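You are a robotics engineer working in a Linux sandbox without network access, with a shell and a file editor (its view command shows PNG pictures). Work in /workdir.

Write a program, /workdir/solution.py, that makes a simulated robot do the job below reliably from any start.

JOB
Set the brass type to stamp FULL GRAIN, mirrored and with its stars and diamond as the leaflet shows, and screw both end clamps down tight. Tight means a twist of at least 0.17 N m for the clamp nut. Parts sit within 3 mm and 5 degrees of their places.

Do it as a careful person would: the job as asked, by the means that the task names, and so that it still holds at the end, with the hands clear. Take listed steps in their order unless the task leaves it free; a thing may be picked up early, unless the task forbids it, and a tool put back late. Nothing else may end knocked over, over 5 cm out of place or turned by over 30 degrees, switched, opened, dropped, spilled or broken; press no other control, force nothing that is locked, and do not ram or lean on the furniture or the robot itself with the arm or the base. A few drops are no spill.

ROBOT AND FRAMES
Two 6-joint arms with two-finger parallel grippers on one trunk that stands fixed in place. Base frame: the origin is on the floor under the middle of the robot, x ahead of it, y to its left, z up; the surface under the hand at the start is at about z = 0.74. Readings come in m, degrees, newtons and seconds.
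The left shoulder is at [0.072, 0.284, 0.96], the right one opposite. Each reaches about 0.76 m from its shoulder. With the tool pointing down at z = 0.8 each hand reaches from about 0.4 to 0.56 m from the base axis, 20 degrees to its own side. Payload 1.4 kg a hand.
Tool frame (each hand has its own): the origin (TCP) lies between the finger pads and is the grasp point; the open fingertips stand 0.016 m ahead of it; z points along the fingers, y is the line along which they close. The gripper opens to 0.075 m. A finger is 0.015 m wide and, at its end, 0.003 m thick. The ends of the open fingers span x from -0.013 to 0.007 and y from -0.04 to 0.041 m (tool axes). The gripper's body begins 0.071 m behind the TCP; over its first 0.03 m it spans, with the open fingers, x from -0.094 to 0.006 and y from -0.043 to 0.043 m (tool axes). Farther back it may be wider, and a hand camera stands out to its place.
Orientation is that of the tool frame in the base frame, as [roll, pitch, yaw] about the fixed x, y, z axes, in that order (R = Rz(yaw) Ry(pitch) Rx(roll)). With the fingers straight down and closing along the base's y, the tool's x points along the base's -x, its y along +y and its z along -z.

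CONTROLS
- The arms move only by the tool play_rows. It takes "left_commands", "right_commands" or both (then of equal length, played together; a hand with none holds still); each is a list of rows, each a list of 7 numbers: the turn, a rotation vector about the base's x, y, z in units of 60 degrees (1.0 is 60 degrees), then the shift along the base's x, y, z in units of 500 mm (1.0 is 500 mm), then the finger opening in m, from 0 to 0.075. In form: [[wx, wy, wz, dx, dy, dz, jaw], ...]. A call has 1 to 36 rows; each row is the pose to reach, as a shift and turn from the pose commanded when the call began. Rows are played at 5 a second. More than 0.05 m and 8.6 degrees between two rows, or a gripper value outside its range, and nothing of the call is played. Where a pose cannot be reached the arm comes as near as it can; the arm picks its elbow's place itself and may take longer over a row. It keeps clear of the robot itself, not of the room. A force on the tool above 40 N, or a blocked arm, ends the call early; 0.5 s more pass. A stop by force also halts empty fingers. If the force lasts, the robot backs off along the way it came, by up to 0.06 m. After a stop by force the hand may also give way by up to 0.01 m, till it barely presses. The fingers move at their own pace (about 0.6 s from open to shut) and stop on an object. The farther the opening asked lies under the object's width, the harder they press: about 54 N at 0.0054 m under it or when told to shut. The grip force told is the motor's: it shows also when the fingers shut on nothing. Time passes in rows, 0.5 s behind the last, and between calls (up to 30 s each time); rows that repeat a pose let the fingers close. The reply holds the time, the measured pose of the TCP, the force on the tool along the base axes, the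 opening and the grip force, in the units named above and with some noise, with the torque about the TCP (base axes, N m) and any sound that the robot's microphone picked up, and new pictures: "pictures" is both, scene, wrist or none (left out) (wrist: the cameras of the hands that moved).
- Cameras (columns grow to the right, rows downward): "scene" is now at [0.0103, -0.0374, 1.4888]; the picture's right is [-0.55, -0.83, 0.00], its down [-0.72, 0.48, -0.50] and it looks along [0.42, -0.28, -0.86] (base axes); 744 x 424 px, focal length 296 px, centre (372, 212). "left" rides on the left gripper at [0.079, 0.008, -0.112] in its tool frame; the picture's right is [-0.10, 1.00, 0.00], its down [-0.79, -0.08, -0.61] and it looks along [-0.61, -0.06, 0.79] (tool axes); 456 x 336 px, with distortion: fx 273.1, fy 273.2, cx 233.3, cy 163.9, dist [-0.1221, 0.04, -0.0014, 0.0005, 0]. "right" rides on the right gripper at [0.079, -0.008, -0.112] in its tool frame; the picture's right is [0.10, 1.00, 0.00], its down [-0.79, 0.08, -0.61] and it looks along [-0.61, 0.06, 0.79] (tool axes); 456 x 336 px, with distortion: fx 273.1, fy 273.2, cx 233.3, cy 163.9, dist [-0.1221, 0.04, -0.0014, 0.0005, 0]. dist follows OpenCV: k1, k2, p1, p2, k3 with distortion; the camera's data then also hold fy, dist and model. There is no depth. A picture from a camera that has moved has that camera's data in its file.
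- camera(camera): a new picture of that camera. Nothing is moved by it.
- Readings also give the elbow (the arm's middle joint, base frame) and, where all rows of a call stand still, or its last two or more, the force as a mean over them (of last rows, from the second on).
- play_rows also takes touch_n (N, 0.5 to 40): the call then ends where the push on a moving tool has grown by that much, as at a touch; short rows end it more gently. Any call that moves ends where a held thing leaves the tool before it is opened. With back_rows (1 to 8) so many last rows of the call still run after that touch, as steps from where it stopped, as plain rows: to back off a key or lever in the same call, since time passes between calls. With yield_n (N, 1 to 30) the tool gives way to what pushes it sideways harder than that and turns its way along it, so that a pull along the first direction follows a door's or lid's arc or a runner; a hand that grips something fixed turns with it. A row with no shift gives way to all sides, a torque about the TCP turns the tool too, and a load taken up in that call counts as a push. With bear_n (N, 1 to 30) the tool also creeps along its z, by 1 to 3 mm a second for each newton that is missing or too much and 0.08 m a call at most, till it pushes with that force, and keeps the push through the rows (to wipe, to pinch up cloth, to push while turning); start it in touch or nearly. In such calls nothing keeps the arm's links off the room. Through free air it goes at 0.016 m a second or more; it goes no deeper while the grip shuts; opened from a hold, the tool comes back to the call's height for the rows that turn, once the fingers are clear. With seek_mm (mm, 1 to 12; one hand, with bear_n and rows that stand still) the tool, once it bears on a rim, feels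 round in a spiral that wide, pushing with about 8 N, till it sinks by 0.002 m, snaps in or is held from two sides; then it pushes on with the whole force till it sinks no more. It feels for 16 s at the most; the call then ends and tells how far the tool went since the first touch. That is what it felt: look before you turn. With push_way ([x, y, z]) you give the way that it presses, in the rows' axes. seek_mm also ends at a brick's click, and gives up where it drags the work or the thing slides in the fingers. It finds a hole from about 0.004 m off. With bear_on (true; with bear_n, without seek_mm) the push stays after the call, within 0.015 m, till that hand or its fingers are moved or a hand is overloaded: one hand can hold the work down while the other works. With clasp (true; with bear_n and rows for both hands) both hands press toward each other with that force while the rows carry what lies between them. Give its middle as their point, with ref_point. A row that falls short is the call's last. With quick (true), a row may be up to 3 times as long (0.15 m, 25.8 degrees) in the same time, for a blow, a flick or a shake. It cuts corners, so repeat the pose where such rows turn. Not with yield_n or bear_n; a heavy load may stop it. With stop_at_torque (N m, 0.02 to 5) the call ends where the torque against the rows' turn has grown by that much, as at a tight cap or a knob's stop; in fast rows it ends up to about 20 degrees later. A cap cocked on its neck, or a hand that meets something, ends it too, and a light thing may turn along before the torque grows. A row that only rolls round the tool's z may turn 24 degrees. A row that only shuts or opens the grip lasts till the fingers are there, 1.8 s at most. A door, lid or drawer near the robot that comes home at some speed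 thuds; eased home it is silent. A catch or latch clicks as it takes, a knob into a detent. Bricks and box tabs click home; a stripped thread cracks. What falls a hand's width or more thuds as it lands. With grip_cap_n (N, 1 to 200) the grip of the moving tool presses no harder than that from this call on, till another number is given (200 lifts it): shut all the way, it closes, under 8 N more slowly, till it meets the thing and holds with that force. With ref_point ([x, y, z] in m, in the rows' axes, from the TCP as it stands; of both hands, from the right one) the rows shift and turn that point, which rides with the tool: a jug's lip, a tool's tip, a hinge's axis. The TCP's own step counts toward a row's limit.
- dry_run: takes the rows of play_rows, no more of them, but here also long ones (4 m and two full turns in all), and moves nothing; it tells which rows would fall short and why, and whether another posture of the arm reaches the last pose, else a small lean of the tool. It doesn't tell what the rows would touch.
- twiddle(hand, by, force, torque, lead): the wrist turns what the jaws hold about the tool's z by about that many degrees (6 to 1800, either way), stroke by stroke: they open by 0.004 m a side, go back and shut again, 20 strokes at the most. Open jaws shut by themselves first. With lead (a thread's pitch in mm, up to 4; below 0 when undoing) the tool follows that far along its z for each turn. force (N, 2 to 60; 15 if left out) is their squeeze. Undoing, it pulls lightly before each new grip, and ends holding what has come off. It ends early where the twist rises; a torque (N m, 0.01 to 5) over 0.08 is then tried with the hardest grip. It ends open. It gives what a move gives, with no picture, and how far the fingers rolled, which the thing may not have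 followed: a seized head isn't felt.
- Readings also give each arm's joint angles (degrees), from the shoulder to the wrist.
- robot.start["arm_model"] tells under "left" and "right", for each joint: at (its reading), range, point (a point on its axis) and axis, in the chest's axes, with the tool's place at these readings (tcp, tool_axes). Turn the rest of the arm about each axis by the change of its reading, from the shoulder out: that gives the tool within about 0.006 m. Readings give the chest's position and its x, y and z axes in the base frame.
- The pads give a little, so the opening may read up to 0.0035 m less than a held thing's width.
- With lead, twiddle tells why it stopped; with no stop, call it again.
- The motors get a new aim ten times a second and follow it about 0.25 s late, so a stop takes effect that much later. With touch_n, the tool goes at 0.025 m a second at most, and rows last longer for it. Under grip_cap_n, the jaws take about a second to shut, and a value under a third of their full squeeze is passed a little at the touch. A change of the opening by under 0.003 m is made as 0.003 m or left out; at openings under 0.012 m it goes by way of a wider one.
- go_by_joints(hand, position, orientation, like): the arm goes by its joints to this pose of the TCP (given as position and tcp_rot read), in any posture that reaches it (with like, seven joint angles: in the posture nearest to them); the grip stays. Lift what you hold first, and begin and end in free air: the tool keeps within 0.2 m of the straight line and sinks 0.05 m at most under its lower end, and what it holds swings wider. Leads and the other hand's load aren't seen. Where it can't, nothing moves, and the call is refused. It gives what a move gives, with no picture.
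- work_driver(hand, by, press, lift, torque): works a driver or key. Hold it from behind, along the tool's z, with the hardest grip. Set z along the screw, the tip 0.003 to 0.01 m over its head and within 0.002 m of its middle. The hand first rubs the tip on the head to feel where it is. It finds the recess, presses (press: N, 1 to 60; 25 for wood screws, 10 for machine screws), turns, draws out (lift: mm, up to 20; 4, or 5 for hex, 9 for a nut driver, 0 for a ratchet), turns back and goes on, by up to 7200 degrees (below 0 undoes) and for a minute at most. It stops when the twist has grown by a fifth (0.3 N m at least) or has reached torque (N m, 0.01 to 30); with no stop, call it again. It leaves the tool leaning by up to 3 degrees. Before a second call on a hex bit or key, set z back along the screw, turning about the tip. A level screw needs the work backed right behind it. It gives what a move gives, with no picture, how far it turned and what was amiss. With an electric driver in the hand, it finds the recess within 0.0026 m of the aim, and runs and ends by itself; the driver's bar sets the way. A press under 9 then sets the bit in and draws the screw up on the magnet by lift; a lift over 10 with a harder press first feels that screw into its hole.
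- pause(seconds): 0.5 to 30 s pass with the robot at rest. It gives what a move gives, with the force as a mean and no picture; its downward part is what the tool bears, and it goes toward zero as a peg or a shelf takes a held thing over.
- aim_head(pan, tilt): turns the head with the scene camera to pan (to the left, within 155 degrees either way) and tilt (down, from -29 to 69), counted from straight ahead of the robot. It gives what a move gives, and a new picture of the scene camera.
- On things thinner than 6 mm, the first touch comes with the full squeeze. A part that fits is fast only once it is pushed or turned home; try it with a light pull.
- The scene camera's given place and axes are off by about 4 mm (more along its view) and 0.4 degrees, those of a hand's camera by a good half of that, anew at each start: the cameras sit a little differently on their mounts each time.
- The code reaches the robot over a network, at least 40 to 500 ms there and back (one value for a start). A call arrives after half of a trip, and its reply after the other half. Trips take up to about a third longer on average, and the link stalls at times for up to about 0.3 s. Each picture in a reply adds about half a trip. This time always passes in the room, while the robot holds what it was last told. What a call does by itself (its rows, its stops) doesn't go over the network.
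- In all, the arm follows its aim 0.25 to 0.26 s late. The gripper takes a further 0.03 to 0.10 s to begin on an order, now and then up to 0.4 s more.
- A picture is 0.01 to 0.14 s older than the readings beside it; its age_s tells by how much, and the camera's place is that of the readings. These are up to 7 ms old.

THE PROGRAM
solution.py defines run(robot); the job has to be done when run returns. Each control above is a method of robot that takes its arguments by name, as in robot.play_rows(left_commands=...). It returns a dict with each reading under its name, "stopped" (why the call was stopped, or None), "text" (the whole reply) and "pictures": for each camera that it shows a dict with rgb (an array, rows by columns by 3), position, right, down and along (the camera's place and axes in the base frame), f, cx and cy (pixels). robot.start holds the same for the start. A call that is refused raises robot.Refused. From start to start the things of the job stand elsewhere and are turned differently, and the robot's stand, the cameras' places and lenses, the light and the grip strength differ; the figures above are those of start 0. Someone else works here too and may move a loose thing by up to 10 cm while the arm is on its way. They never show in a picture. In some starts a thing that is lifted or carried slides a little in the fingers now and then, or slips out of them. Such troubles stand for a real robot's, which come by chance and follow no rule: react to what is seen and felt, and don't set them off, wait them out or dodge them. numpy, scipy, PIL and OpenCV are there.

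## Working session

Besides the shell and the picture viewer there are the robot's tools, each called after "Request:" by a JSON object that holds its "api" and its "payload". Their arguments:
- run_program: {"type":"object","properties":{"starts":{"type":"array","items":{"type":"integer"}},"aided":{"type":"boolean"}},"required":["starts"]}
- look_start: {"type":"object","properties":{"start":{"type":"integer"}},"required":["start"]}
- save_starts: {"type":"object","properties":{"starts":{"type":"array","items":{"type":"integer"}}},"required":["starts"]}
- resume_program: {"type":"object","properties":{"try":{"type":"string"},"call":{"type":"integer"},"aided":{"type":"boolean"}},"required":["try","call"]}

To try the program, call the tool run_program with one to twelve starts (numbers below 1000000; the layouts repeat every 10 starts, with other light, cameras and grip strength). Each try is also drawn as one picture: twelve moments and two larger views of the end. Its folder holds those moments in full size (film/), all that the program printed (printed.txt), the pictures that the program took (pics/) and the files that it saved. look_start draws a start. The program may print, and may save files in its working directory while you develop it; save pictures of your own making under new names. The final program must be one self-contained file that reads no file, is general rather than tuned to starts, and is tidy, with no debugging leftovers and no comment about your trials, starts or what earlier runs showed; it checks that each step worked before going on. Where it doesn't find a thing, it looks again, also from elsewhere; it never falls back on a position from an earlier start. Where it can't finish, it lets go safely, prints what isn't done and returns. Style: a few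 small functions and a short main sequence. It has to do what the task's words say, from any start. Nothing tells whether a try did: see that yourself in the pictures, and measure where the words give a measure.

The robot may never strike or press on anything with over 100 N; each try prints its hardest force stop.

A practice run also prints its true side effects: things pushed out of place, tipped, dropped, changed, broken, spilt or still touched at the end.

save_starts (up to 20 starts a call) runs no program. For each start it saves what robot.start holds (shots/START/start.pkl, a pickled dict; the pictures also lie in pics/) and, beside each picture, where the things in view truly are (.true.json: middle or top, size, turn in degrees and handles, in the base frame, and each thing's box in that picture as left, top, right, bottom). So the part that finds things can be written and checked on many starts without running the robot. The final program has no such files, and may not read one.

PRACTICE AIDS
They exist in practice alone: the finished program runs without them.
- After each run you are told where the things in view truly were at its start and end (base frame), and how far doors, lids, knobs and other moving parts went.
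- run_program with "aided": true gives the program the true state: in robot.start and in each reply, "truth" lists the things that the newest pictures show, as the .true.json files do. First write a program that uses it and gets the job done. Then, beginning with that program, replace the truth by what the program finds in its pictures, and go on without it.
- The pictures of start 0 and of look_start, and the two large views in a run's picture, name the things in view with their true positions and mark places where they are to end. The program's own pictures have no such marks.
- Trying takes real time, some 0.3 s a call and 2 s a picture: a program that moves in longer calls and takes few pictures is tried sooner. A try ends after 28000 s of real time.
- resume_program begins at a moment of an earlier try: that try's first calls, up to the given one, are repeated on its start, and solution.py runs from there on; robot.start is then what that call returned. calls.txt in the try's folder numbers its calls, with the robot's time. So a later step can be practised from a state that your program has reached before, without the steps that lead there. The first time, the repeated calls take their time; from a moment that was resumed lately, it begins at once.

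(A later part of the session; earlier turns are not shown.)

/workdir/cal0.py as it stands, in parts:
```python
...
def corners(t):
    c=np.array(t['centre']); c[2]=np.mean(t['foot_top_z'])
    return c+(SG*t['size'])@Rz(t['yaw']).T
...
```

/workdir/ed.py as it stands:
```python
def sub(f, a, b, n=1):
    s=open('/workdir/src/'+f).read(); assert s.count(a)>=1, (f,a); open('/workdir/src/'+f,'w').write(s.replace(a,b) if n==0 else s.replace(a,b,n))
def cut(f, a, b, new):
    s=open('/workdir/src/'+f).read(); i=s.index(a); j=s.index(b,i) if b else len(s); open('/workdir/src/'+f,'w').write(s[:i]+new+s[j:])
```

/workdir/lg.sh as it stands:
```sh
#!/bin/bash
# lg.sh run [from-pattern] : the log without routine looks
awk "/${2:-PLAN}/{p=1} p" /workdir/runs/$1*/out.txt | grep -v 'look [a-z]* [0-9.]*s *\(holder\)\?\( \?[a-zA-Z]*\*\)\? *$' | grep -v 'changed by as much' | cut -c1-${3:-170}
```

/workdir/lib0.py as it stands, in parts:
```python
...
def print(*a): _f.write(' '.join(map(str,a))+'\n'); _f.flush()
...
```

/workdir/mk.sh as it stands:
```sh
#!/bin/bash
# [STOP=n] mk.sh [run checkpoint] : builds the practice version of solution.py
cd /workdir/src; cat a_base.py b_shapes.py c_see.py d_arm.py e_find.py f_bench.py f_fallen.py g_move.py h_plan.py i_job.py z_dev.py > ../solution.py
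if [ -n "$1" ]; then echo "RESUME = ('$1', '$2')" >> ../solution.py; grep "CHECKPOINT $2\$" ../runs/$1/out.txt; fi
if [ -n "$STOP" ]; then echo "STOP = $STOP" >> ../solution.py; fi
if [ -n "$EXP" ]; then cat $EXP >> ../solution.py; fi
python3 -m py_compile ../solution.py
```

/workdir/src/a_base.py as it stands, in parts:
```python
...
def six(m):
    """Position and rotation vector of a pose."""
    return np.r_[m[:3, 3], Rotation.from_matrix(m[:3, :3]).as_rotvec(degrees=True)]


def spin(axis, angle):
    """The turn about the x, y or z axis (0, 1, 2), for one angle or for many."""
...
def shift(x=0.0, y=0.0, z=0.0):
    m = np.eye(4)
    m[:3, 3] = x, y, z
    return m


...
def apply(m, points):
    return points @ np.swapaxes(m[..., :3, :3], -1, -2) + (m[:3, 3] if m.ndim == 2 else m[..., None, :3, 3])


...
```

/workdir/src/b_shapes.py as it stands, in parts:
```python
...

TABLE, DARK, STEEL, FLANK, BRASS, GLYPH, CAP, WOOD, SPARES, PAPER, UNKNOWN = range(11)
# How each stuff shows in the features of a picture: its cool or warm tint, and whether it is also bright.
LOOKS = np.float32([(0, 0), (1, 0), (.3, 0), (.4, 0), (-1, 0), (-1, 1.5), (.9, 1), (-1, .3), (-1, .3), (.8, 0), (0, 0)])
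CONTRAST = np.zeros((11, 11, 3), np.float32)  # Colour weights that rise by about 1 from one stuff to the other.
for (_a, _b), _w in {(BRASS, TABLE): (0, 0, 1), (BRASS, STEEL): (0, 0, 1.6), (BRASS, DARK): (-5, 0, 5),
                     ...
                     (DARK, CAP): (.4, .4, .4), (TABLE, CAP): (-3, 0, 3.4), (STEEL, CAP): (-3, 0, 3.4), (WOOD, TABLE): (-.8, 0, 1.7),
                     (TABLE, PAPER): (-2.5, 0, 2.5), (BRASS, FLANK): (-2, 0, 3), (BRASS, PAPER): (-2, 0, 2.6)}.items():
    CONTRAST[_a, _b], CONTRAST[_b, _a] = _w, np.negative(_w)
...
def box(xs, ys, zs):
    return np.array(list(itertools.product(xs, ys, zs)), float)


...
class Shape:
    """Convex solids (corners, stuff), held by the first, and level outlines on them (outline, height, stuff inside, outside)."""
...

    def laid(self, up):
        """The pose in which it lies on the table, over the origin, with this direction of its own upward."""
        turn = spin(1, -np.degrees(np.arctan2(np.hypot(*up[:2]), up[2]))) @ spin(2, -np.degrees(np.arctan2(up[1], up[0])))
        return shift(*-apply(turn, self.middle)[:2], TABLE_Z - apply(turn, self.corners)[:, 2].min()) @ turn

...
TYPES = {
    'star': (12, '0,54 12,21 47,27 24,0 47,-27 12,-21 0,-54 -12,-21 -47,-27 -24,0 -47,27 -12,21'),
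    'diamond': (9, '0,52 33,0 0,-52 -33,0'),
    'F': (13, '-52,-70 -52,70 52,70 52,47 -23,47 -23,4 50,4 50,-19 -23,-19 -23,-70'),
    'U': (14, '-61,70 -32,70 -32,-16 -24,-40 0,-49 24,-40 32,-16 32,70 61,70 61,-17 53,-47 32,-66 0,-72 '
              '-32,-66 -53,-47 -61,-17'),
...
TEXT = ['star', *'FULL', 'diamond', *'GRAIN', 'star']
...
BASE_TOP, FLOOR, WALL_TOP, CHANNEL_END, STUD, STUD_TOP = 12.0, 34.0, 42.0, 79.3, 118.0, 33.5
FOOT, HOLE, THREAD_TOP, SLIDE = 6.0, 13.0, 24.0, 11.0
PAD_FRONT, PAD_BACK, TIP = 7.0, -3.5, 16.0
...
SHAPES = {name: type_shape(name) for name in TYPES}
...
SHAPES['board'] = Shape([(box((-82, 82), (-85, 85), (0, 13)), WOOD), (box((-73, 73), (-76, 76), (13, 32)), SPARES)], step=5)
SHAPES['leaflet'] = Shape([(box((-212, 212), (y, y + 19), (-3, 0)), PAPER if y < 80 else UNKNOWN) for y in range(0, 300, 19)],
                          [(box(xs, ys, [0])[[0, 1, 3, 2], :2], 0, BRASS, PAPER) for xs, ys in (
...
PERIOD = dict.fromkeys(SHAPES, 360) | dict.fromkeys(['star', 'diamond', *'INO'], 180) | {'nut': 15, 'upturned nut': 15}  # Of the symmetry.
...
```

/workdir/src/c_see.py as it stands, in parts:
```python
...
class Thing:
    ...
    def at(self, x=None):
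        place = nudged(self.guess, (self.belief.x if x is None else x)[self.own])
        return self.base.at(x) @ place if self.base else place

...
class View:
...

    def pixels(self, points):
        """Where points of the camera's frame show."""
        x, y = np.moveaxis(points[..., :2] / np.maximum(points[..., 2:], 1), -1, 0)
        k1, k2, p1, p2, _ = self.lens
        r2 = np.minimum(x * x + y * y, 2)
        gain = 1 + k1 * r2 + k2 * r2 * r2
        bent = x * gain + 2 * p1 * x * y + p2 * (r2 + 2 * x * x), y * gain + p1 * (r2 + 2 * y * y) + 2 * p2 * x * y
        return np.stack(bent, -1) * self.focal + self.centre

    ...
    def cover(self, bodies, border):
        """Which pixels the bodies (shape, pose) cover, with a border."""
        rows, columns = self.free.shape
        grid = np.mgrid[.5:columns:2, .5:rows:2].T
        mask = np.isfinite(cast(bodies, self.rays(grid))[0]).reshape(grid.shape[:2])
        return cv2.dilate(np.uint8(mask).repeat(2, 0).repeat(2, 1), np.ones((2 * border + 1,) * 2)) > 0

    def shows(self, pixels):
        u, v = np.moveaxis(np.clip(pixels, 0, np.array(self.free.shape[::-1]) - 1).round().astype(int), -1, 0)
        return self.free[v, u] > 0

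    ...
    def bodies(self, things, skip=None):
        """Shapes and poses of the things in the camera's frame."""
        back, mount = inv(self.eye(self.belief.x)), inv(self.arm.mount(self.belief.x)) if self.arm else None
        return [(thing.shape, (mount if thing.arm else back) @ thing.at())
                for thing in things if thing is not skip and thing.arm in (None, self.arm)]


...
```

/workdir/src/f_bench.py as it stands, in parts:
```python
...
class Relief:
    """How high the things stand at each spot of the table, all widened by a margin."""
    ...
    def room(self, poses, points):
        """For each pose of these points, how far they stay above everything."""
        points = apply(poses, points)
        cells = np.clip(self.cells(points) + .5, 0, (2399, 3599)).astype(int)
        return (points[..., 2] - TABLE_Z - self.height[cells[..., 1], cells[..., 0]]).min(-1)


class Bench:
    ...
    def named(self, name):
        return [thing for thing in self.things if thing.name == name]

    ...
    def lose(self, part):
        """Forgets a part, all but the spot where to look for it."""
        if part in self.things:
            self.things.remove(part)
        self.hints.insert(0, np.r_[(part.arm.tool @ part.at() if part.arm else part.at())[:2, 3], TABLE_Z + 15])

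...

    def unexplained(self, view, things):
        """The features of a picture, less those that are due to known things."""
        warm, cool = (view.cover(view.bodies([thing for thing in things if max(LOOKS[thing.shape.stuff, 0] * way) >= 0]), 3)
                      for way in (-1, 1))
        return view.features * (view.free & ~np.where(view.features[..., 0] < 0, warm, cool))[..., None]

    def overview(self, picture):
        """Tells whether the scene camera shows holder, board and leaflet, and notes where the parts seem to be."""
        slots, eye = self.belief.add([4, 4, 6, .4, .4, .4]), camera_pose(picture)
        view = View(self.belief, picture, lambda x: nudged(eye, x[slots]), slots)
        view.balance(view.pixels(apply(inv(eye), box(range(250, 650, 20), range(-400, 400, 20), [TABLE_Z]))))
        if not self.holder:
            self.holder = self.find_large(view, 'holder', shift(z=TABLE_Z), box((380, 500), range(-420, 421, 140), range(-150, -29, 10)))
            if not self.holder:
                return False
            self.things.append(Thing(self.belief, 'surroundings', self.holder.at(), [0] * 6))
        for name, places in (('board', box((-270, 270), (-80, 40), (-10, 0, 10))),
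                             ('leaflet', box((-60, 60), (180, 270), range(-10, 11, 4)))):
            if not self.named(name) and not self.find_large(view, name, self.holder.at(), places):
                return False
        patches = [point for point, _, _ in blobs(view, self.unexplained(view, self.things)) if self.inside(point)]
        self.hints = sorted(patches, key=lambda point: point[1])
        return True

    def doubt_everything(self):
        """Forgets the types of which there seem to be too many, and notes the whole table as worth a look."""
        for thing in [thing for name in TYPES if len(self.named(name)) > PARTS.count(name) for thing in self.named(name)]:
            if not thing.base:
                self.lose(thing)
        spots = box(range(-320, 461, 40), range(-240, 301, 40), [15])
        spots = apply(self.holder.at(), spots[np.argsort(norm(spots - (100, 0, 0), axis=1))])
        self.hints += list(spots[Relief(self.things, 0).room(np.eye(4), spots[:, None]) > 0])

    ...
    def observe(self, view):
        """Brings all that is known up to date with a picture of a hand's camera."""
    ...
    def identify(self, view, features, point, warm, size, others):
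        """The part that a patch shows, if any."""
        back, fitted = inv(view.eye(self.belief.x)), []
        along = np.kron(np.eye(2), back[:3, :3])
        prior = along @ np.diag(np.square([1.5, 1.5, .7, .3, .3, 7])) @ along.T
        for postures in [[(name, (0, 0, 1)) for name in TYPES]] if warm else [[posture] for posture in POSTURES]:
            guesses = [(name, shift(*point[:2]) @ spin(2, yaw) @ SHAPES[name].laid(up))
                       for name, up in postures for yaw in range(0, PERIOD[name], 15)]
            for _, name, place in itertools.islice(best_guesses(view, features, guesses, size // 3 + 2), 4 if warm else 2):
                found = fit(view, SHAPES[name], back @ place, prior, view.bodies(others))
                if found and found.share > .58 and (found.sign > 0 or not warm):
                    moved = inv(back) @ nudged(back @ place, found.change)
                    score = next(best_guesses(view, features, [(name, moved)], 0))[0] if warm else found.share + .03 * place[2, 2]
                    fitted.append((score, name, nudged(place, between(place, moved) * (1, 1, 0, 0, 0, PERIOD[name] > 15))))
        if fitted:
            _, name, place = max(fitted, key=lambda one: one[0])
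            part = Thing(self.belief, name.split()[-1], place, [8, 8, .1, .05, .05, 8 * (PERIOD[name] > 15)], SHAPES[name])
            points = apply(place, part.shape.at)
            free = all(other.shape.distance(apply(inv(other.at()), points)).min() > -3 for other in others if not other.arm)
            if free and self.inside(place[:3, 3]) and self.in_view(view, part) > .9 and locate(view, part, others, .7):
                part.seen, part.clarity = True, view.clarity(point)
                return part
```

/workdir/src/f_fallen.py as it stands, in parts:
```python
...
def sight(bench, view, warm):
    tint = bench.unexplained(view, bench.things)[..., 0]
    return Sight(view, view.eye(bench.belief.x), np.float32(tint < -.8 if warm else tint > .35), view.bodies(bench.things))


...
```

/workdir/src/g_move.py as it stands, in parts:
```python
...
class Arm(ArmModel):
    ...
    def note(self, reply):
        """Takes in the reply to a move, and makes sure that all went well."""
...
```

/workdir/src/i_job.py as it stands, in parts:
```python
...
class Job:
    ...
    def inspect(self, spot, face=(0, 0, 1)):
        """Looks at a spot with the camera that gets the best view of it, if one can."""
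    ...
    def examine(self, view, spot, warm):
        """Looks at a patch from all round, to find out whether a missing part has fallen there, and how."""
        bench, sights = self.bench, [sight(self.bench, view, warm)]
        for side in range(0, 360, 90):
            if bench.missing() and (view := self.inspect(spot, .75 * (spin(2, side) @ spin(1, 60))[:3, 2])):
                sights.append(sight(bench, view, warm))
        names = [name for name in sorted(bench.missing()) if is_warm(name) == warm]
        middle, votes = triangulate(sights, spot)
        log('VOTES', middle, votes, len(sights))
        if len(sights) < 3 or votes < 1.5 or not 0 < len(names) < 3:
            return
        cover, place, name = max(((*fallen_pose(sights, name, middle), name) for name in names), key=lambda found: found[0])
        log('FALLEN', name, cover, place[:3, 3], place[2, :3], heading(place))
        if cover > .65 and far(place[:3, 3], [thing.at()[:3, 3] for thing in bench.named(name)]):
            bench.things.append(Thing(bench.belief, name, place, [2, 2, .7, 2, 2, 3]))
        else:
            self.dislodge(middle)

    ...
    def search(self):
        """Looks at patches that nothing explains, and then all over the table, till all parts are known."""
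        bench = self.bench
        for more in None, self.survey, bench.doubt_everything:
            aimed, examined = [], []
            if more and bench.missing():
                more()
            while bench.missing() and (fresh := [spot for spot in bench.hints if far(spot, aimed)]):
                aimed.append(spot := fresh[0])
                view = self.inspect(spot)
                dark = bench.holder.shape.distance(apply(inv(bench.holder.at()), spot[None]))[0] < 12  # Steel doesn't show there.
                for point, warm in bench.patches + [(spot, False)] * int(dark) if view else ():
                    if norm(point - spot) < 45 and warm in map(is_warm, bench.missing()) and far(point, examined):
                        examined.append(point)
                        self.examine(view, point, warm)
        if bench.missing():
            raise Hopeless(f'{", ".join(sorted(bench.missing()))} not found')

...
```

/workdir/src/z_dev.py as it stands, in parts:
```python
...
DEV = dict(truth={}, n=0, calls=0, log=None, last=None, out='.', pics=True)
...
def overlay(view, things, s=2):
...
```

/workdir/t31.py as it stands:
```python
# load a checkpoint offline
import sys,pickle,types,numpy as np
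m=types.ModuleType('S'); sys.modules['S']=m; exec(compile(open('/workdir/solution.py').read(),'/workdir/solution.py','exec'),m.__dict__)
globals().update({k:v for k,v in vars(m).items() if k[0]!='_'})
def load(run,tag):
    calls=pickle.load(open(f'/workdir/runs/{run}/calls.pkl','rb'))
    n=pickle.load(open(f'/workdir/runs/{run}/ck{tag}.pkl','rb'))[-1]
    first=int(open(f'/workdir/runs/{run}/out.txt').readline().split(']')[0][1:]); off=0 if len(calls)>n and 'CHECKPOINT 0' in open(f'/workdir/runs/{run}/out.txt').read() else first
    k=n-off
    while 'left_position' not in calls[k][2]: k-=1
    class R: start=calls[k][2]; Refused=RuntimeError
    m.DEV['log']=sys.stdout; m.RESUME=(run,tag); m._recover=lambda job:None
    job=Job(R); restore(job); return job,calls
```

View /workdir/v/a.png

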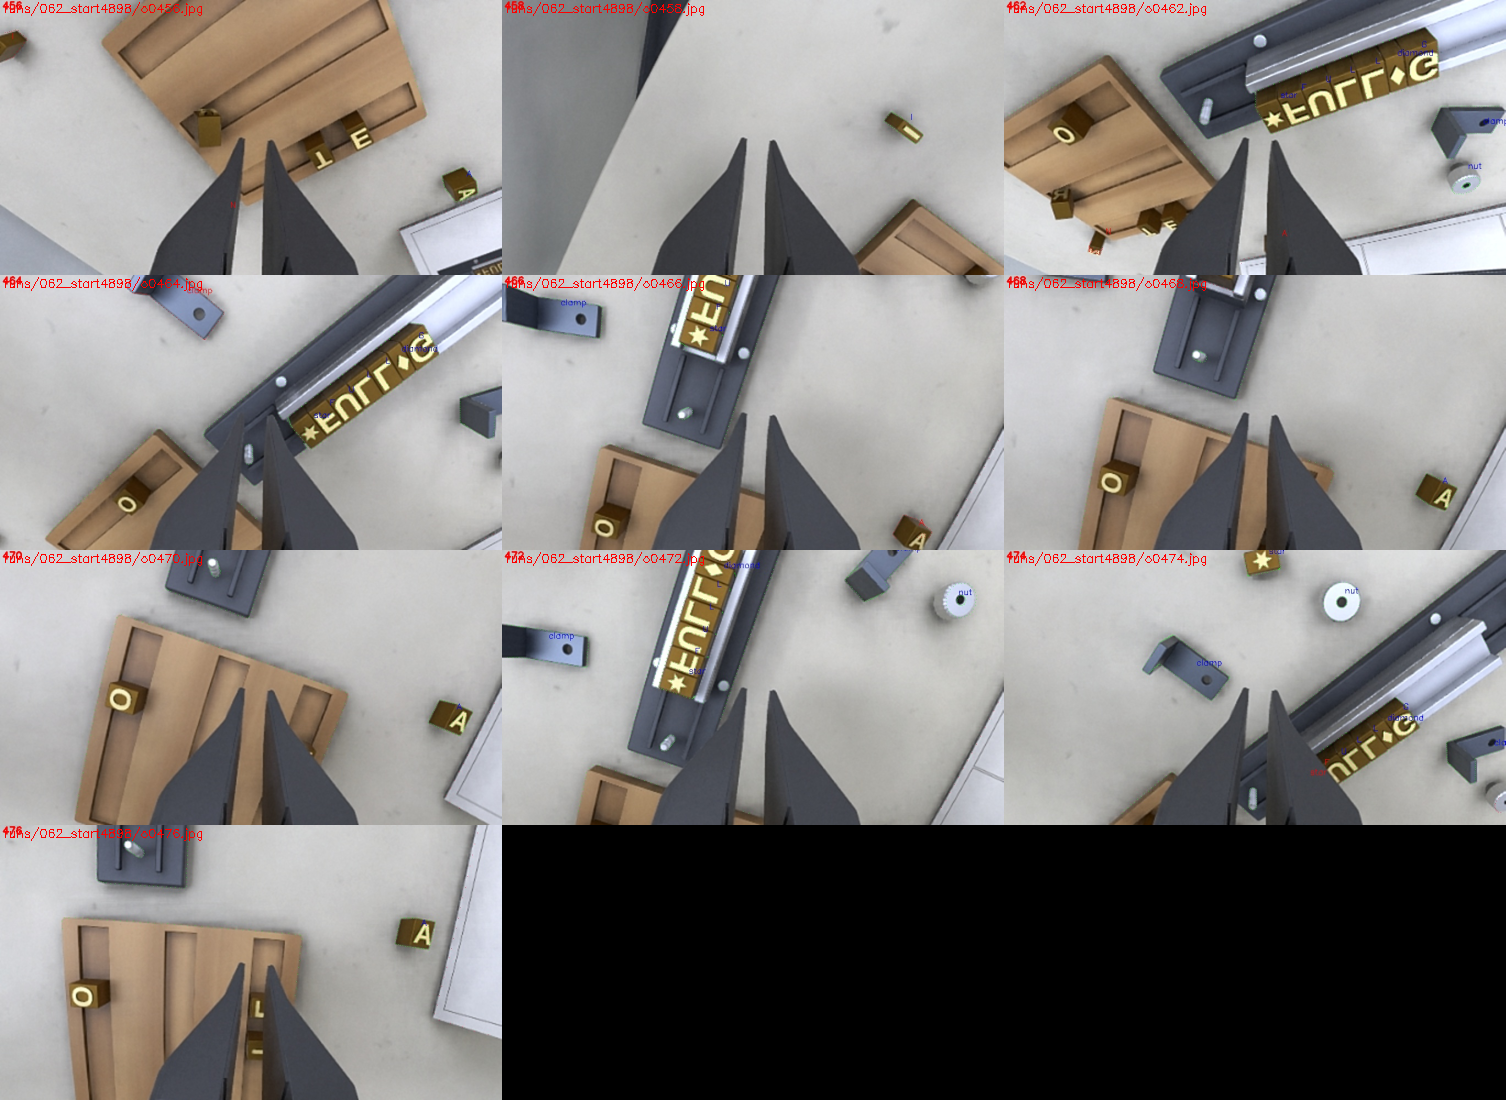

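```bash
cd /workdir; cat rp2.py; echo ----; cat rp4.py; echo ---; cat src/x_drop2.py; cat ed.py
```

```text
# rp2.py run tag upto : offline replay from a checkpoint, with the shares of held parts
import sys,pickle,os,types
os.makedirs('/workdir/rp',exist_ok=True); os.system('rm -f /workdir/rp/*')
m=types.ModuleType('S'); sys.modules['S']=m; exec(compile(open('/workdir/solution.py').read(),'/workdir/solution.py','exec'),m.__dict__)
run,tag=sys.argv[1:3]
calls=pickle.load(open(f'/workdir/runs/{run}/calls.pkl','rb')); n=pickle.load(open(f'/workdir/runs/{run}/ck{tag}.pkl','rb'))[-1]; k=n
while 'left_position' not in calls[k][2]: k-=1
m.DEV['out']='/workdir/rp'; m.RESUME=(run,tag)
_fit,_held=m.fit,m.locate_held; shares=[]
def fit(*a):
    f=_fit(*a); shares.append(f and round(f.share,2)); return f
def held(v,p,o):
    shares.clear(); r=_held(v,p,o); m.log('SHARES',p.name,r,[float(s) if s else s for s in shares]); return r
m.fit,m.locate_held=fit,held
m.run(None,[calls[k]]+calls[n+1:int(sys.argv[3]) if len(sys.argv)>3 else None])
----
# rp4.py run tag : replays a run with its own program from a checkpoint, and tries clamp_is_home on the side
import sys,pickle,os,types,re,time
run,tag=sys.argv[1:3]; out=f'/workdir/rp_{run}'; os.makedirs(out,exist_ok=True)
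m=types.ModuleType('S'); sys.modules['S']=m; exec(compile(open(f'/workdir/runs/{run}/solution.py').read(),'s.py','exec'),m.__dict__)
m.cv2.setNumThreads(1)
src=open('/workdir/src/e_find.py').read(); exec(src[src.index('def clamp_is_home'):src.index('def paint')].replace("'HOME',","'HOME',TAG,"),m.__dict__)
calls=pickle.load(open(f'/workdir/runs/{run}/calls.pkl','rb')); n=pickle.load(open(f'/workdir/runs/{run}/ck{tag}.pkl','rb'))[-1]; k=n
while 'left_position' not in calls[k][2]: k-=1
m.DEV['out']=out; m.DEV['pics']=False; m.RESUME=(run,tag)
_o=m.Bench.observe
def observe(B,v):
    _o(B,v)
    if not v.arm.calibrated or sum(bool(t.base) for t in B.things)<12: return
    for end in 0,180:
        G=m.spin(2,end)@m.shift(105,0,12); c=[t for t in B.named('clamp') if t.base and m.norm((t.guess-G)[:3,3])<3]
        m.TAG=f"{end}{'there' if c else 'absent'}"
        if c: m.clamp_is_home(v,c[0],B.things)
        else:
            t=m.Thing.__new__(m.Thing); vars(t).update(belief=B.belief,name='clamp',shape=m.SHAPES['clamp'],arm=None,at=lambda x=None:B.holder.at()@G)
            m.clamp_is_home(v,t,B.things+[t])
m.Bench.observe=observe
m.run(None,[calls[k]]+calls[n+1:int(sys.argv[3])])
---
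# practice only: lets parts go over the holder, to exercise the recovery
_hover, DROPPED = Job.hover, set()
WHICH = range(3, 16)
SKIP = 0
def hover(self, arm, goal):
    key = len(self.placed)
    if key not in DROPPED and key in WHICH:
        DROPPED.add(key)
        rng = np.random.default_rng(int(abs(self.bench.belief.x[:20]).sum() * 1000))
        d = rng.uniform(-25, 25), rng.uniform(-30, 8), rng.uniform(8, 14)
        if leeway(arm.angles(self.tool_for(arm, shift(*d) @ goal))) < -5: d = 0, d[1], 8
        arm.travel(self.tool_for(arm, shift(*d) @ goal))
        log('DROP', arm.held.name, six(inv(self.bench.holder.at()) @ arm.tool @ arm.held.at())[:3])
        arm.grip(arm.opening + 7)
        arm.grip(0)
    _hover(self, arm, goal)
Job.hover = hover
_search = Job.search
def search(self):
    lost = self.bench.missing()
    try: _search(self)
    finally:
        if lost and self.placed:
            back = inv(self.bench.holder.at())
            for name in lost:
                log('FOUND', name, [(apply(back @ t.at(), t.shape.middle).round().tolist(), versus(t, DEV['last'])) for t in self.bench.named(name) if not t.base],
                    'TRUE', [(apply(back, np.multiply(t['centre'], 1000)).round().tolist(), t['tilt']) for t in DEV['last'] if tname(t['name']) == name])
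Job.search = search
def tighten(self, nut): pass
Job.tighten = tighten
def sub(f, a, b, n=1):
    s=open('/workdir/src/'+f).read(); assert s.count(a)>=1, (f,a); open('/workdir/src/'+f,'w').write(s.replace(a,b) if n==0 else s.replace(a,b,n))
def cut(f, a, b, new):
    s=open('/workdir/src/'+f).read(); i=s.index(a); j=s.index(b,i) if b else len(s); open('/workdir/src/'+f,'w').write(s[:i]+new+s[j:])
```

```bash
cd /workdir; cat > t52.py <<'P'
# brass against wood
import pickle,numpy as np,cv2,glob
tiles=[]
for run in sorted(glob.glob('runs/062_start*')):
    calls=pickle.load(open(run+'/calls.pkl','rb'))
    best=[]
    for i,(n,k,r) in enumerate(calls):
        if n=='camera' and k['camera']!='scene':
            im=r['pictures'][k['camera']]['rgb'][:240]
            c=(np.float32(im[::4,::4])/255)**2.2
            best.append((((c[...,0]>1.8*c[...,2])&(c[...,0]>1.5*c[...,1])).mean(),i,k['camera']))
    _,i,s=max(best); im=calls[i][2]['pictures'][s]['rgb'][:240]
    c=(np.float32(im)/255)**2.2
    flat=c.reshape(-1,3); grey=flat[(flat[:,0]<1.5*flat[:,2])]; grey=grey[grey.sum(1)>np.percentile(grey.sum(1),60)]
    c=cv2.GaussianBlur(c/np.median(grey,0),(0,0),.6); r,g,b=np.moveaxis(c,-1,0)
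    f1=np.clip(b/(g+.003),0,1); f2=np.clip((r*b)/(g*g+1e-4),0,1.5)/1.5
    tiles.append(np.hstack([im[...,::-1],cv2.applyColorMap(np.uint8(f1*255),cv2.COLORMAP_JET),cv2.applyColorMap(np.uint8(f2*255),cv2.COLORMAP_JET)]))
cv2.imwrite('v/a.png',cv2.resize(np.vstack(tiles[:6]),None,fx=1,fy=1)); cv2.imwrite('v/b.png',np.vstack(tiles[6:]))
P
python3 t52.py
```

```text
(no output)
```

View /workdir/v/a.png

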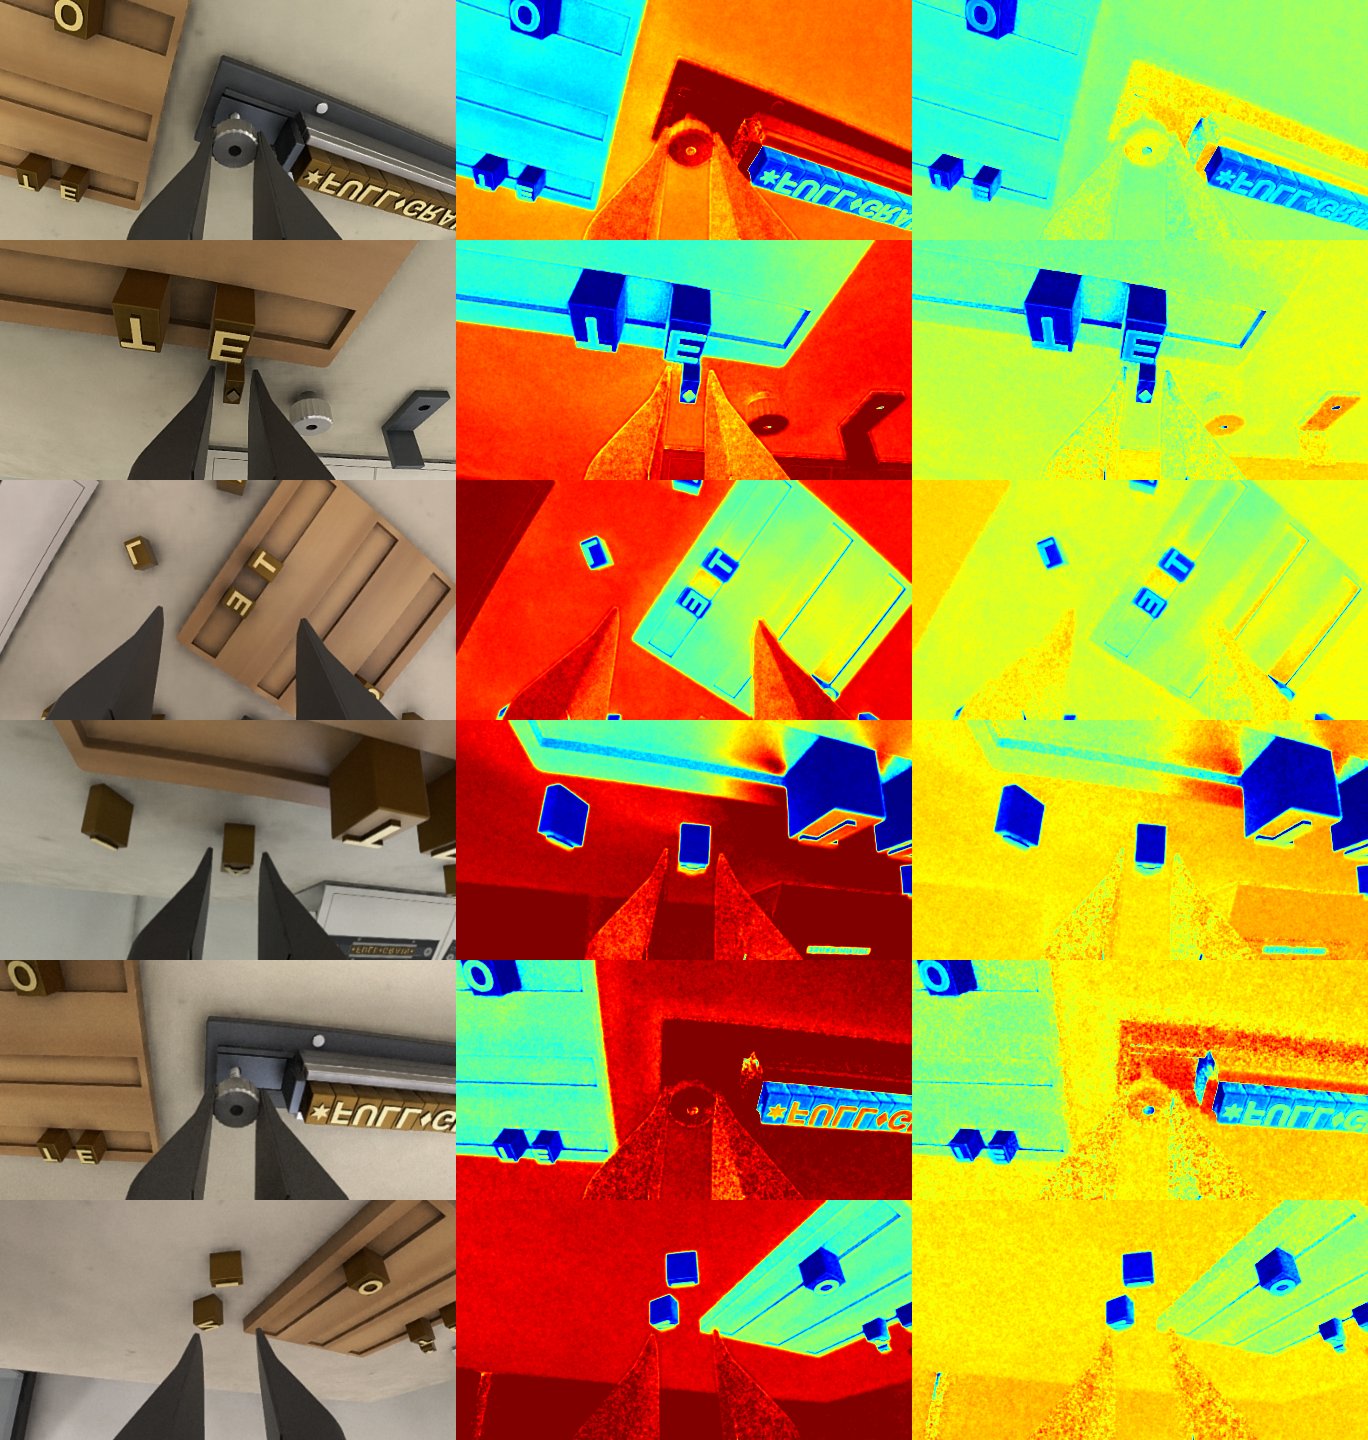

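```bash
cd /workdir; cp -r src old/src_062; python3 - <<'P'
from ed import *
sub('b_shapes.py','TABLE, DARK, STEEL, FLANK, BRASS, GLYPH, CAP, WOOD, SPARES, PAPER, UNKNOWN = range(11)','TABLE, DARK, STEEL, FLANK, BRASS, GLYPH, CAP, WOOD, SPARES, PLANK, PAPER, UNKNOWN = range(12)')
sub('b_shapes.py','(-1, .3), (-1, .3), (.8, 0), (0, 0)])','(-1, .3), (-1, .3), (0, 0), (.8, 0), (0, 0)])')
sub('b_shapes.py','np.zeros((11, 11, 3)','np.zeros((12, 12, 3)')
sub('b_shapes.py','(BRASS, PAPER): (-2, 0, 2.6)}','(BRASS, PAPER): (-2, 0, 2.6),\n                     (PLANK, TABLE): (-.8, 0, 1.7), (BRASS, PLANK): (0, 0, 4)}')
sub('b_shapes.py',"SHAPES['leaflet'] =","SHAPES['bare board'] = Shape([(SHAPES['board'].solids[0], PLANK)], step=5)\nSHAPES['leaflet'] =")
sub('b_shapes.py',"FOOT, HOLE, THREAD_TOP, SLIDE = 6.0, 13.0, 24.0, 11.0","FOOT, HOLE, THREAD_TOP, SLIDE, GROOVE = 6.0, 13.0, 24.0, 11.0, 9.5")
sub('c_see.py','''    def pixels(self, points):''','''    def brass_among(self, wood):
        """The features, less the tint of the wood in these pixels; brass is much poorer in blue."""
        warm = wood & (self.features[..., 0] < 0)
        if not warm.any():
            return self.features
        red, green, blue = np.moveaxis(cv2.GaussianBlur(self.colour, (0, 0), .8), -1, 0)
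        ratio = red * blue / (green ** 2 + 1e-4)
        brass = cv2.morphologyEx(np.clip(6 - 7 * ratio / np.median(ratio[warm]), 0, 1), cv2.MORPH_CLOSE, np.ones((3, 3)))
        return self.features * np.where(warm, cv2.morphologyEx(brass, cv2.MORPH_OPEN, np.ones((7, 7))), 1)[..., None]

    def pixels(self, points):''')
cut('f_bench.py','        warm, cool = (view.cover(','    def overview','''        warm, cool = (view.cover(view.bodies([thing for thing in things if thing.shape.shows(way)]), 3) for way in (-1, 1))
        features = view.brass_among(view.cover(view.bodies([thing for thing in things if PLANK in thing.shape.stuff]), 5))
        return features * (view.free & ~np.where(features[..., 0] < 0, warm, cool))[..., None]

''')
sub('b_shapes.py','''    def laid(self, up):''','''    def shows(self, tint):
        """Whether it can look warm (-1) or cool (1)."""
        return UNKNOWN in self.stuff or max(LOOKS[self.stuff, 0] * tint) > 0

    def laid(self, up):''')
sub('f_bench.py','''    def unexplained(''','''    def on_board(self, points, margin=0):
        board = self.named('board')[0]
        return (abs(apply(inv(board.at()), points)[..., :2]) < board.shape.corners.max(0)[:2] + margin).all(-1)

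    def unexplained(''')
sub('f_bench.py',"            if not thing.base:\n                self.lose(thing)","            if not thing.base and not self.on_board(thing.at()[:3, 3]):\n                self.lose(thing)")
sub('f_bench.py',"self.hints += list(spots[Relief(self.things, 0).room(np.eye(4), spots[:, None]) > 0])","self.hints += list(spots[(Relief(self.things, 0).room(np.eye(4), spots[:, None]) > 0) | self.on_board(spots)])")
sub('f_bench.py',"back, fitted = inv(view.eye(self.belief.x)), []","back, fitted, level = inv(view.eye(self.belief.x)), [], GROOVE * self.on_board(point, -8)")
sub('f_bench.py',"guesses = [(name, shift(*point[:2]) @ spin(2, yaw)","guesses = [(name, shift(*point[:2], level) @ spin(2, yaw)")
sub('f_bench.py',"[8, 8, .1, .05, .05, 8 * (PERIOD[name] > 15)]","[8, 8, .1 + level / 5, .05, .05, 8 * (PERIOD[name] > 15)]")
sub('f_bench.py',".min() > -3 for other",".min() > -3 - level / 5 for other")
sub('i_job.py','''    def search(self):''','''    def find_spares(self):
        """Looks over the board till its spare types are known, so that what else lies on it stands out."""
        bench, board = self.bench, self.bench.named('board')[0]
        board.shape = SHAPES['bare board']
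        for spot in apply(board.at(), box((-45, 45, 0), (-55, 55, 0), [15])):
            if not all(map(bench.named, set(TYPES) - set(TEXT))):
                self.inspect(spot)

    def search(self):''')
sub('i_job.py','''                view = self.inspect(spot)
                dark''','''                if bench.on_board(spot, 10):
                    self.find_spares()
                view = self.inspect(spot)
                dark''')
P
./mk.sh; cat > t53.py <<'P'
# offline: the bare board on the recorded looks
from t31 import *
import cv2
run,tag=sys.argv[1:3]; job,calls=load(run,tag); B=job.bench; m.DEV['out']='/workdir/rp'; m.DEV['pics']=False
n=m.DEV['calls']; board=B.named('board')[0]; board.shape=SHAPES['bare board']; tiles=[]
for a in job.arms:
    if a.held: B.lose(a.held); a.held=None
for i in range(n+1,int(sys.argv[3])):
    name,k,r=calls[i]; m.DEV['calls']=i
    if name=='play_rows':
        a=job.arms['left_commands' in k]; a.note(dict(r,stopped=None))
    elif name=='camera' and k['camera']!='scene':
        a=job.arms[k['camera']=='left']; v=a.view(r['pictures'][a.side],a.reading,a.opening); B.observe(v)
        if v.cover(v.bodies([board]),0)[:240].mean()>.1:
            f=B.unexplained(v,[t for t in B.things if t.name not in 'ETO'])
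            im=np.uint8(np.clip(np.dstack([f[...,0],f[...,1]/1.5,-f[...,0]]),0,1)*255)[:250]
            tiles.append(np.hstack([cv2.resize(m.overlay(v,B.things),(456,250)),im])); print([(apply(inv(board.at()),p).round().tolist(),w) for p,w in B.patches])
for t in B.things:
    if t.name in 'ETOR': print(t.name,six(inv(board.at())@t.at()))
tiles+= [tiles[0]*0]*(len(tiles)%2)
cv2.imwrite('v/a.png',np.vstack([np.hstack(tiles[i:i+2]) for i in range(0,min(12,len(tiles)),2)]))
P
python3 t53.py 062_start4898 t453 500
```

```text
[456] look right 2.4s +E +T
[([60.0, 4.0, 15.0], True)]
[458] look right 0.4s 
[462] look right 1.4s holder
[([-27.0, -60.0, 15.0], True)]
[464] look right 2.0s holder +O
[466] look right 1.1s holder
[]
[468] look right 1.5s holder
[]
[470] look right 0.6s holder
[]
[472] look right 1.3s holder
[474] look right 3.4s holder
[476] look right 0.7s holder
[]
[479] look left 1.2s holder
[482] look left 0.5s 
[]
[485] look right 0.9s 
[489] look right 3.1s holder
[491] look right 0.6s holder
[493] look right 0.6s holder
[495] look right 0.9s holder
[499] look left 0.9s holder
E [-31.05  62.29   9.23  -0.06   0.02   0.57]
T [-0.08 62.14  9.52 -0.06  0.01 -0.38]
O [-30.85 -62.25   9.42   0.02   0.1  179.83]
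```

View /workdir/v/a.png

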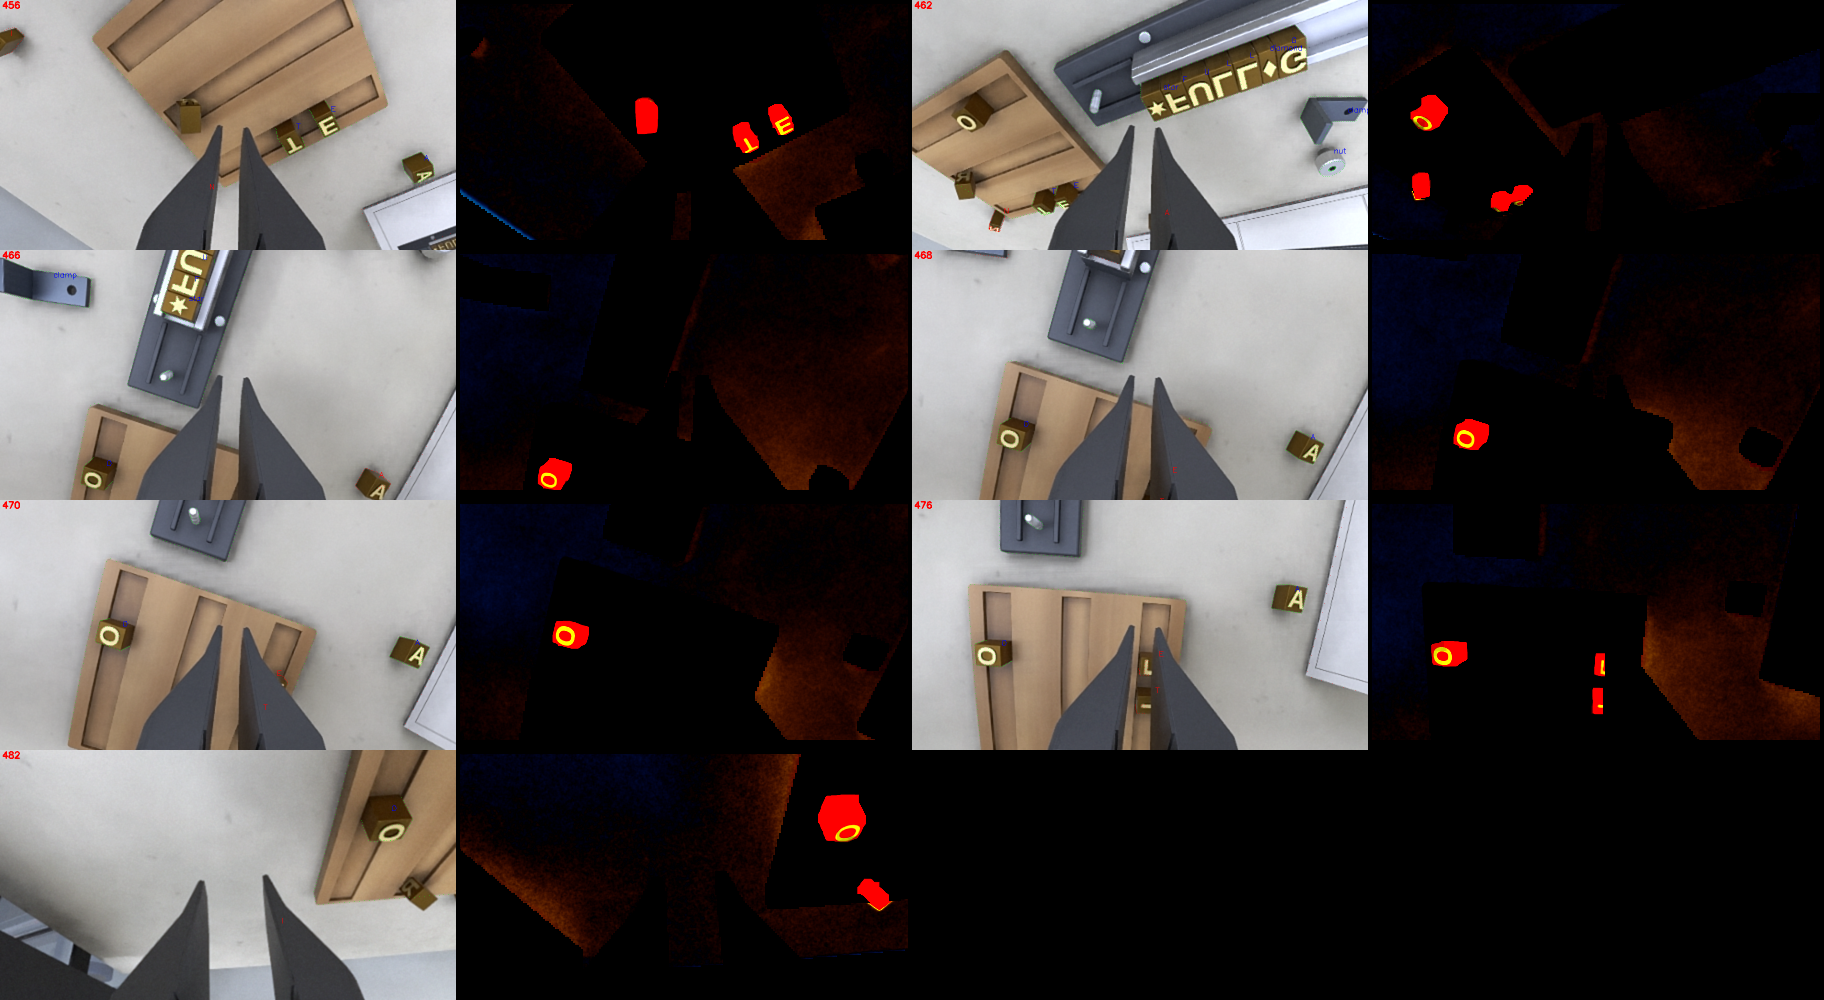

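```bash
cd /workdir; python3 - <<'P'
from ed import *
cut('i_job.py','    def find_spares(self):','    def search(self):','''    def find_spares(self):
        """Looks over the board till its spare types are known, so that what else lies on it stands out."""
        board = self.bench.named('board')[0]
        board.shape = SHAPES['bare board']
        for spot in apply(board.at(), box((-45, 45, 0), (-55, 55, 0), [15])):
            if not all(map(self.bench.named, set(TYPES) - set(TEXT))):
                self.inspect(spot)

''')
sub('i_job.py','''        bench, sights = self.bench, [sight(self.bench, view, warm)]
''','''        bench, sights = self.bench, [sight(self.bench, view, warm)]
        if bench.on_board(spot, 10):
            self.find_spares()
''')
P
STOP=9 ./mk.sh 062_start4898 t453
```

```text
[453] CHECKPOINT t453
```

Request:
{"api": "resume_program", "payload": {"try": "062_start4898", "call": 453}}

```text
start 4898: the program ran to its end; ended at 1404 s after 215 calls; force stops 0; side effects: none; picture: runs/063_start4898/film.png
truly, at the start (base frame, m): star type middle [0.644, -0.081, 0.752], turned -28.0 degrees; letter f type middle [0.389, -0.01, 0.752], turned 156.0 degrees; letter u type middle [0.534, -0.035, 0.752], turned 103.0 degrees; letter l type middle [0.566, 0.192, 0.752], turned 153.0 degrees; letter l type middle [0.73, -0.244, 0.752], turned 118.0 degrees; diamond type middle [0.374, -0.223, 0.752], turned 24.0 degrees; letter g type middle [0.565, 0.009, 0.752], turned 46.0 degrees; letter r type middle [0.512, -0.39, 0.752], turned 53.0 degrees; letter a type middle [0.67, -0.124, 0.752], turned -3.0 degrees; letter i type middle [0.378, -0.356, 0.752], turned -178.0 degrees; letter n type middle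 [0.584, -0.324, 0.752], turned -143.0 degrees; star type middle [0.339, -0.111, 0.752], turned -118.0 degrees; end clamp middle [0.365, -0.053, 0.757], turned 10.0 degrees; end clamp middle [0.57, 0.082, 0.757], turned 68.0 degrees; clamp nut middle [0.628, 0.078, 0.751], turned -68.0 degrees; clamp nut middle [0.395, 0.052, 0.751], turned -172.0 degrees
truly, at the end (base frame, m): star type middle [0.47, -0.041, 0.786], turned -90.0 degrees; letter f type middle [0.47, -0.029, 0.786], turned -90.0 degrees; letter u type middle [0.47, -0.015, 0.786], turned -90.0 degrees; letter l type middle [0.47, -0.002, 0.786], turned -90.0 degrees; letter l type middle [0.47, 0.011, 0.786], turned -90.0 degrees; diamond type middle [0.47, 0.022, 0.786], turned 90.0 degrees; letter g type middle [0.47, 0.034, 0.786], turned -90.0 degrees; letter r type middle [0.47, 0.05, 0.786], turned -90.0 degrees; letter a type middle [0.47, 0.066, 0.786], turned -90.0 degrees; letter i type middle [0.378, -0.356, 0.752], turned -178.0 degrees; letter n type middle [0.584, -0.324, 0.752], turned -143.0 degrees; star type middle [0.345, 0.03, 0.752], turned 150.0 degrees; end clamp middle [0.365, -0.053, 0.757], turned 10.0 degrees; end clamp middle [0.57, 0.082, 0.757], turned 68.0 degrees; clamp nut middle [0.628, 0.078, 0.751], turned -68.0 degrees; clamp nut middle [0.395, 0.052, 0.751], turned -172.0 degrees
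 if tag == STOP: raise KeyError('stop')
                    ^^^^^^^^^^^^^^^^^^^^^^
KeyError: 'stop'
```

```bash
cd /workdir; ./lg.sh 063_start4898 TROUBLE\\\|look 150 | grep -v 'align\|slide\|down ' | head -50
```

```text
(no output)
```

```bash
cd /workdir; grep -v 'align\|slide\|down \|look [a-z]* [0-9.]*s *\(holder\)\?\( \?[a-zA-Z]*\*\)\? *$' runs/063_start4898/out.txt | cut -c1-150 | head -40
```

```text
[456] CHECKPOINT 7
[470] look right 2.3s holder +E
[472] look right 2.9s +O
[476] look right 1.4s +T
[488] VOTES [ 501.03 -265.96  762.  ] 4.8801475 5
[488] FALLEN R 0.89448506 [ 508.91 -272.46  764.11] [-0.29 -0.93 -0.23] 51.4336180272434
[488] PLAN R right merit 0.96 width 16 tilt 21 22 [ -0.   -15.78   4.1 ] [  16.27 -179.93    8.88  -62.92   36.81  -52.58]
[496] grip error [ 0.66 -0.39  0.63  0.39  0.46  0.19] opening 14.7 16 0
[496] holding [-3.99  0.   16.26 68.14 68.14 70.  ]
[497]   STOPPED play_rows stopped in row 3 (right hand): the held thing left the tool; the commanded pose is now the measured one
[497] TROUBLE the part slipped out of the fingers
[497] CHECKPOINT t497
[510] VOTES [ 499.67 -272.79  762.  ] 4.868305 5
[510] FALLEN R 0.8954448 [ 509.05 -281.74  762.47] [-0.05 -0.97 -0.24] 55.25760720612912
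[510] PLAN R right merit 1.04 width 16 tilt 16 18 [ -0.   -14.6    8.16] [  25.09 -165.01    8.92   -0.58 -103.12  147.02]
[519] grip error [-0.46  0.81 -0.69 -0.3  -0.89  0.22] opening 14.7 16 0
[519] holding [-8.1   0.   14.18 70.1  70.1  68.75]
[521] in hand True [-8.07  0.05 14.14 69.62 69.89 68.98]
[543] VOTES [287.72  10.81 750.  ] 4.9308233 5
[543] FALLEN R 0.9360405 [299.77  10.36 750.  ] [ 0. -1.  0.] 87.94134468179958
[543] PLAN R right merit 1.10 width 16 tilt 2 2 [ -0.   -10.24   4.  ] [  15.82 -169.6     9.51  -51.91   91.12  -91.04]
[553] grip error [ 0.07  0.3  -0.06  0.11  0.15  0.23] opening 14.7 16 0
[553] holding [-3.57 -0.   10.31 70.86 70.86 68.25]
[555] in hand True [-3.79 -0.02 10.32 71.04 70.89 68.31]
[577] VOTES [291.97   9.97 750.  ] 4.9382286 5
[577] FALLEN R 0.95348614 [296.89  19.99 750.  ] [ 0. -1.  0.] 152.95942165363746
[577] PLAN R right merit 0.79 width 16 tilt 46 32 [ -0.   -10.87  16.14] [  23.07 -176.09    1.6   -10.75    6.33  -60.32]
[582] look right 0.5s holder L?
[586] grip error [-0.02  0.42 -0.03 -0.05 -0.04 -0.16] opening 14.7 16 0
[586] holding [ -3.42   0.    19.14 101.47 101.47  41.04]
[588] look right 0.5s holder U? G? R*
[588] in hand True [ -3.47  -0.    18.82 101.57 101.34  41.15]
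[597] look right 0.8s holder +R
[597] PLAN R left merit 0.88 width 20 tilt 12 12 [-6.88  0.   28.61] final
[607] grip error [-0.06  0.48 -0.09  0.    0.04 -0.18] opening 19.2 20 0
[607] holding [  -0.85    0.     29.33   -0.   -167.96   -0.  ]
[609] in hand True [  -0.93    0.02   29.25   -0.05 -168.32    0.08]
[622] placed True [-0.93 -0.08 -0.    0.14 -0.32 -0.23]
[622] CHECKPOINT 8
[622] PLAN A right merit 0.77 width 20 tilt 40 40 [-1.83  0.   22.17] [ -50.   -150.     -0.5    -0.03   -0.12  134.44]
```

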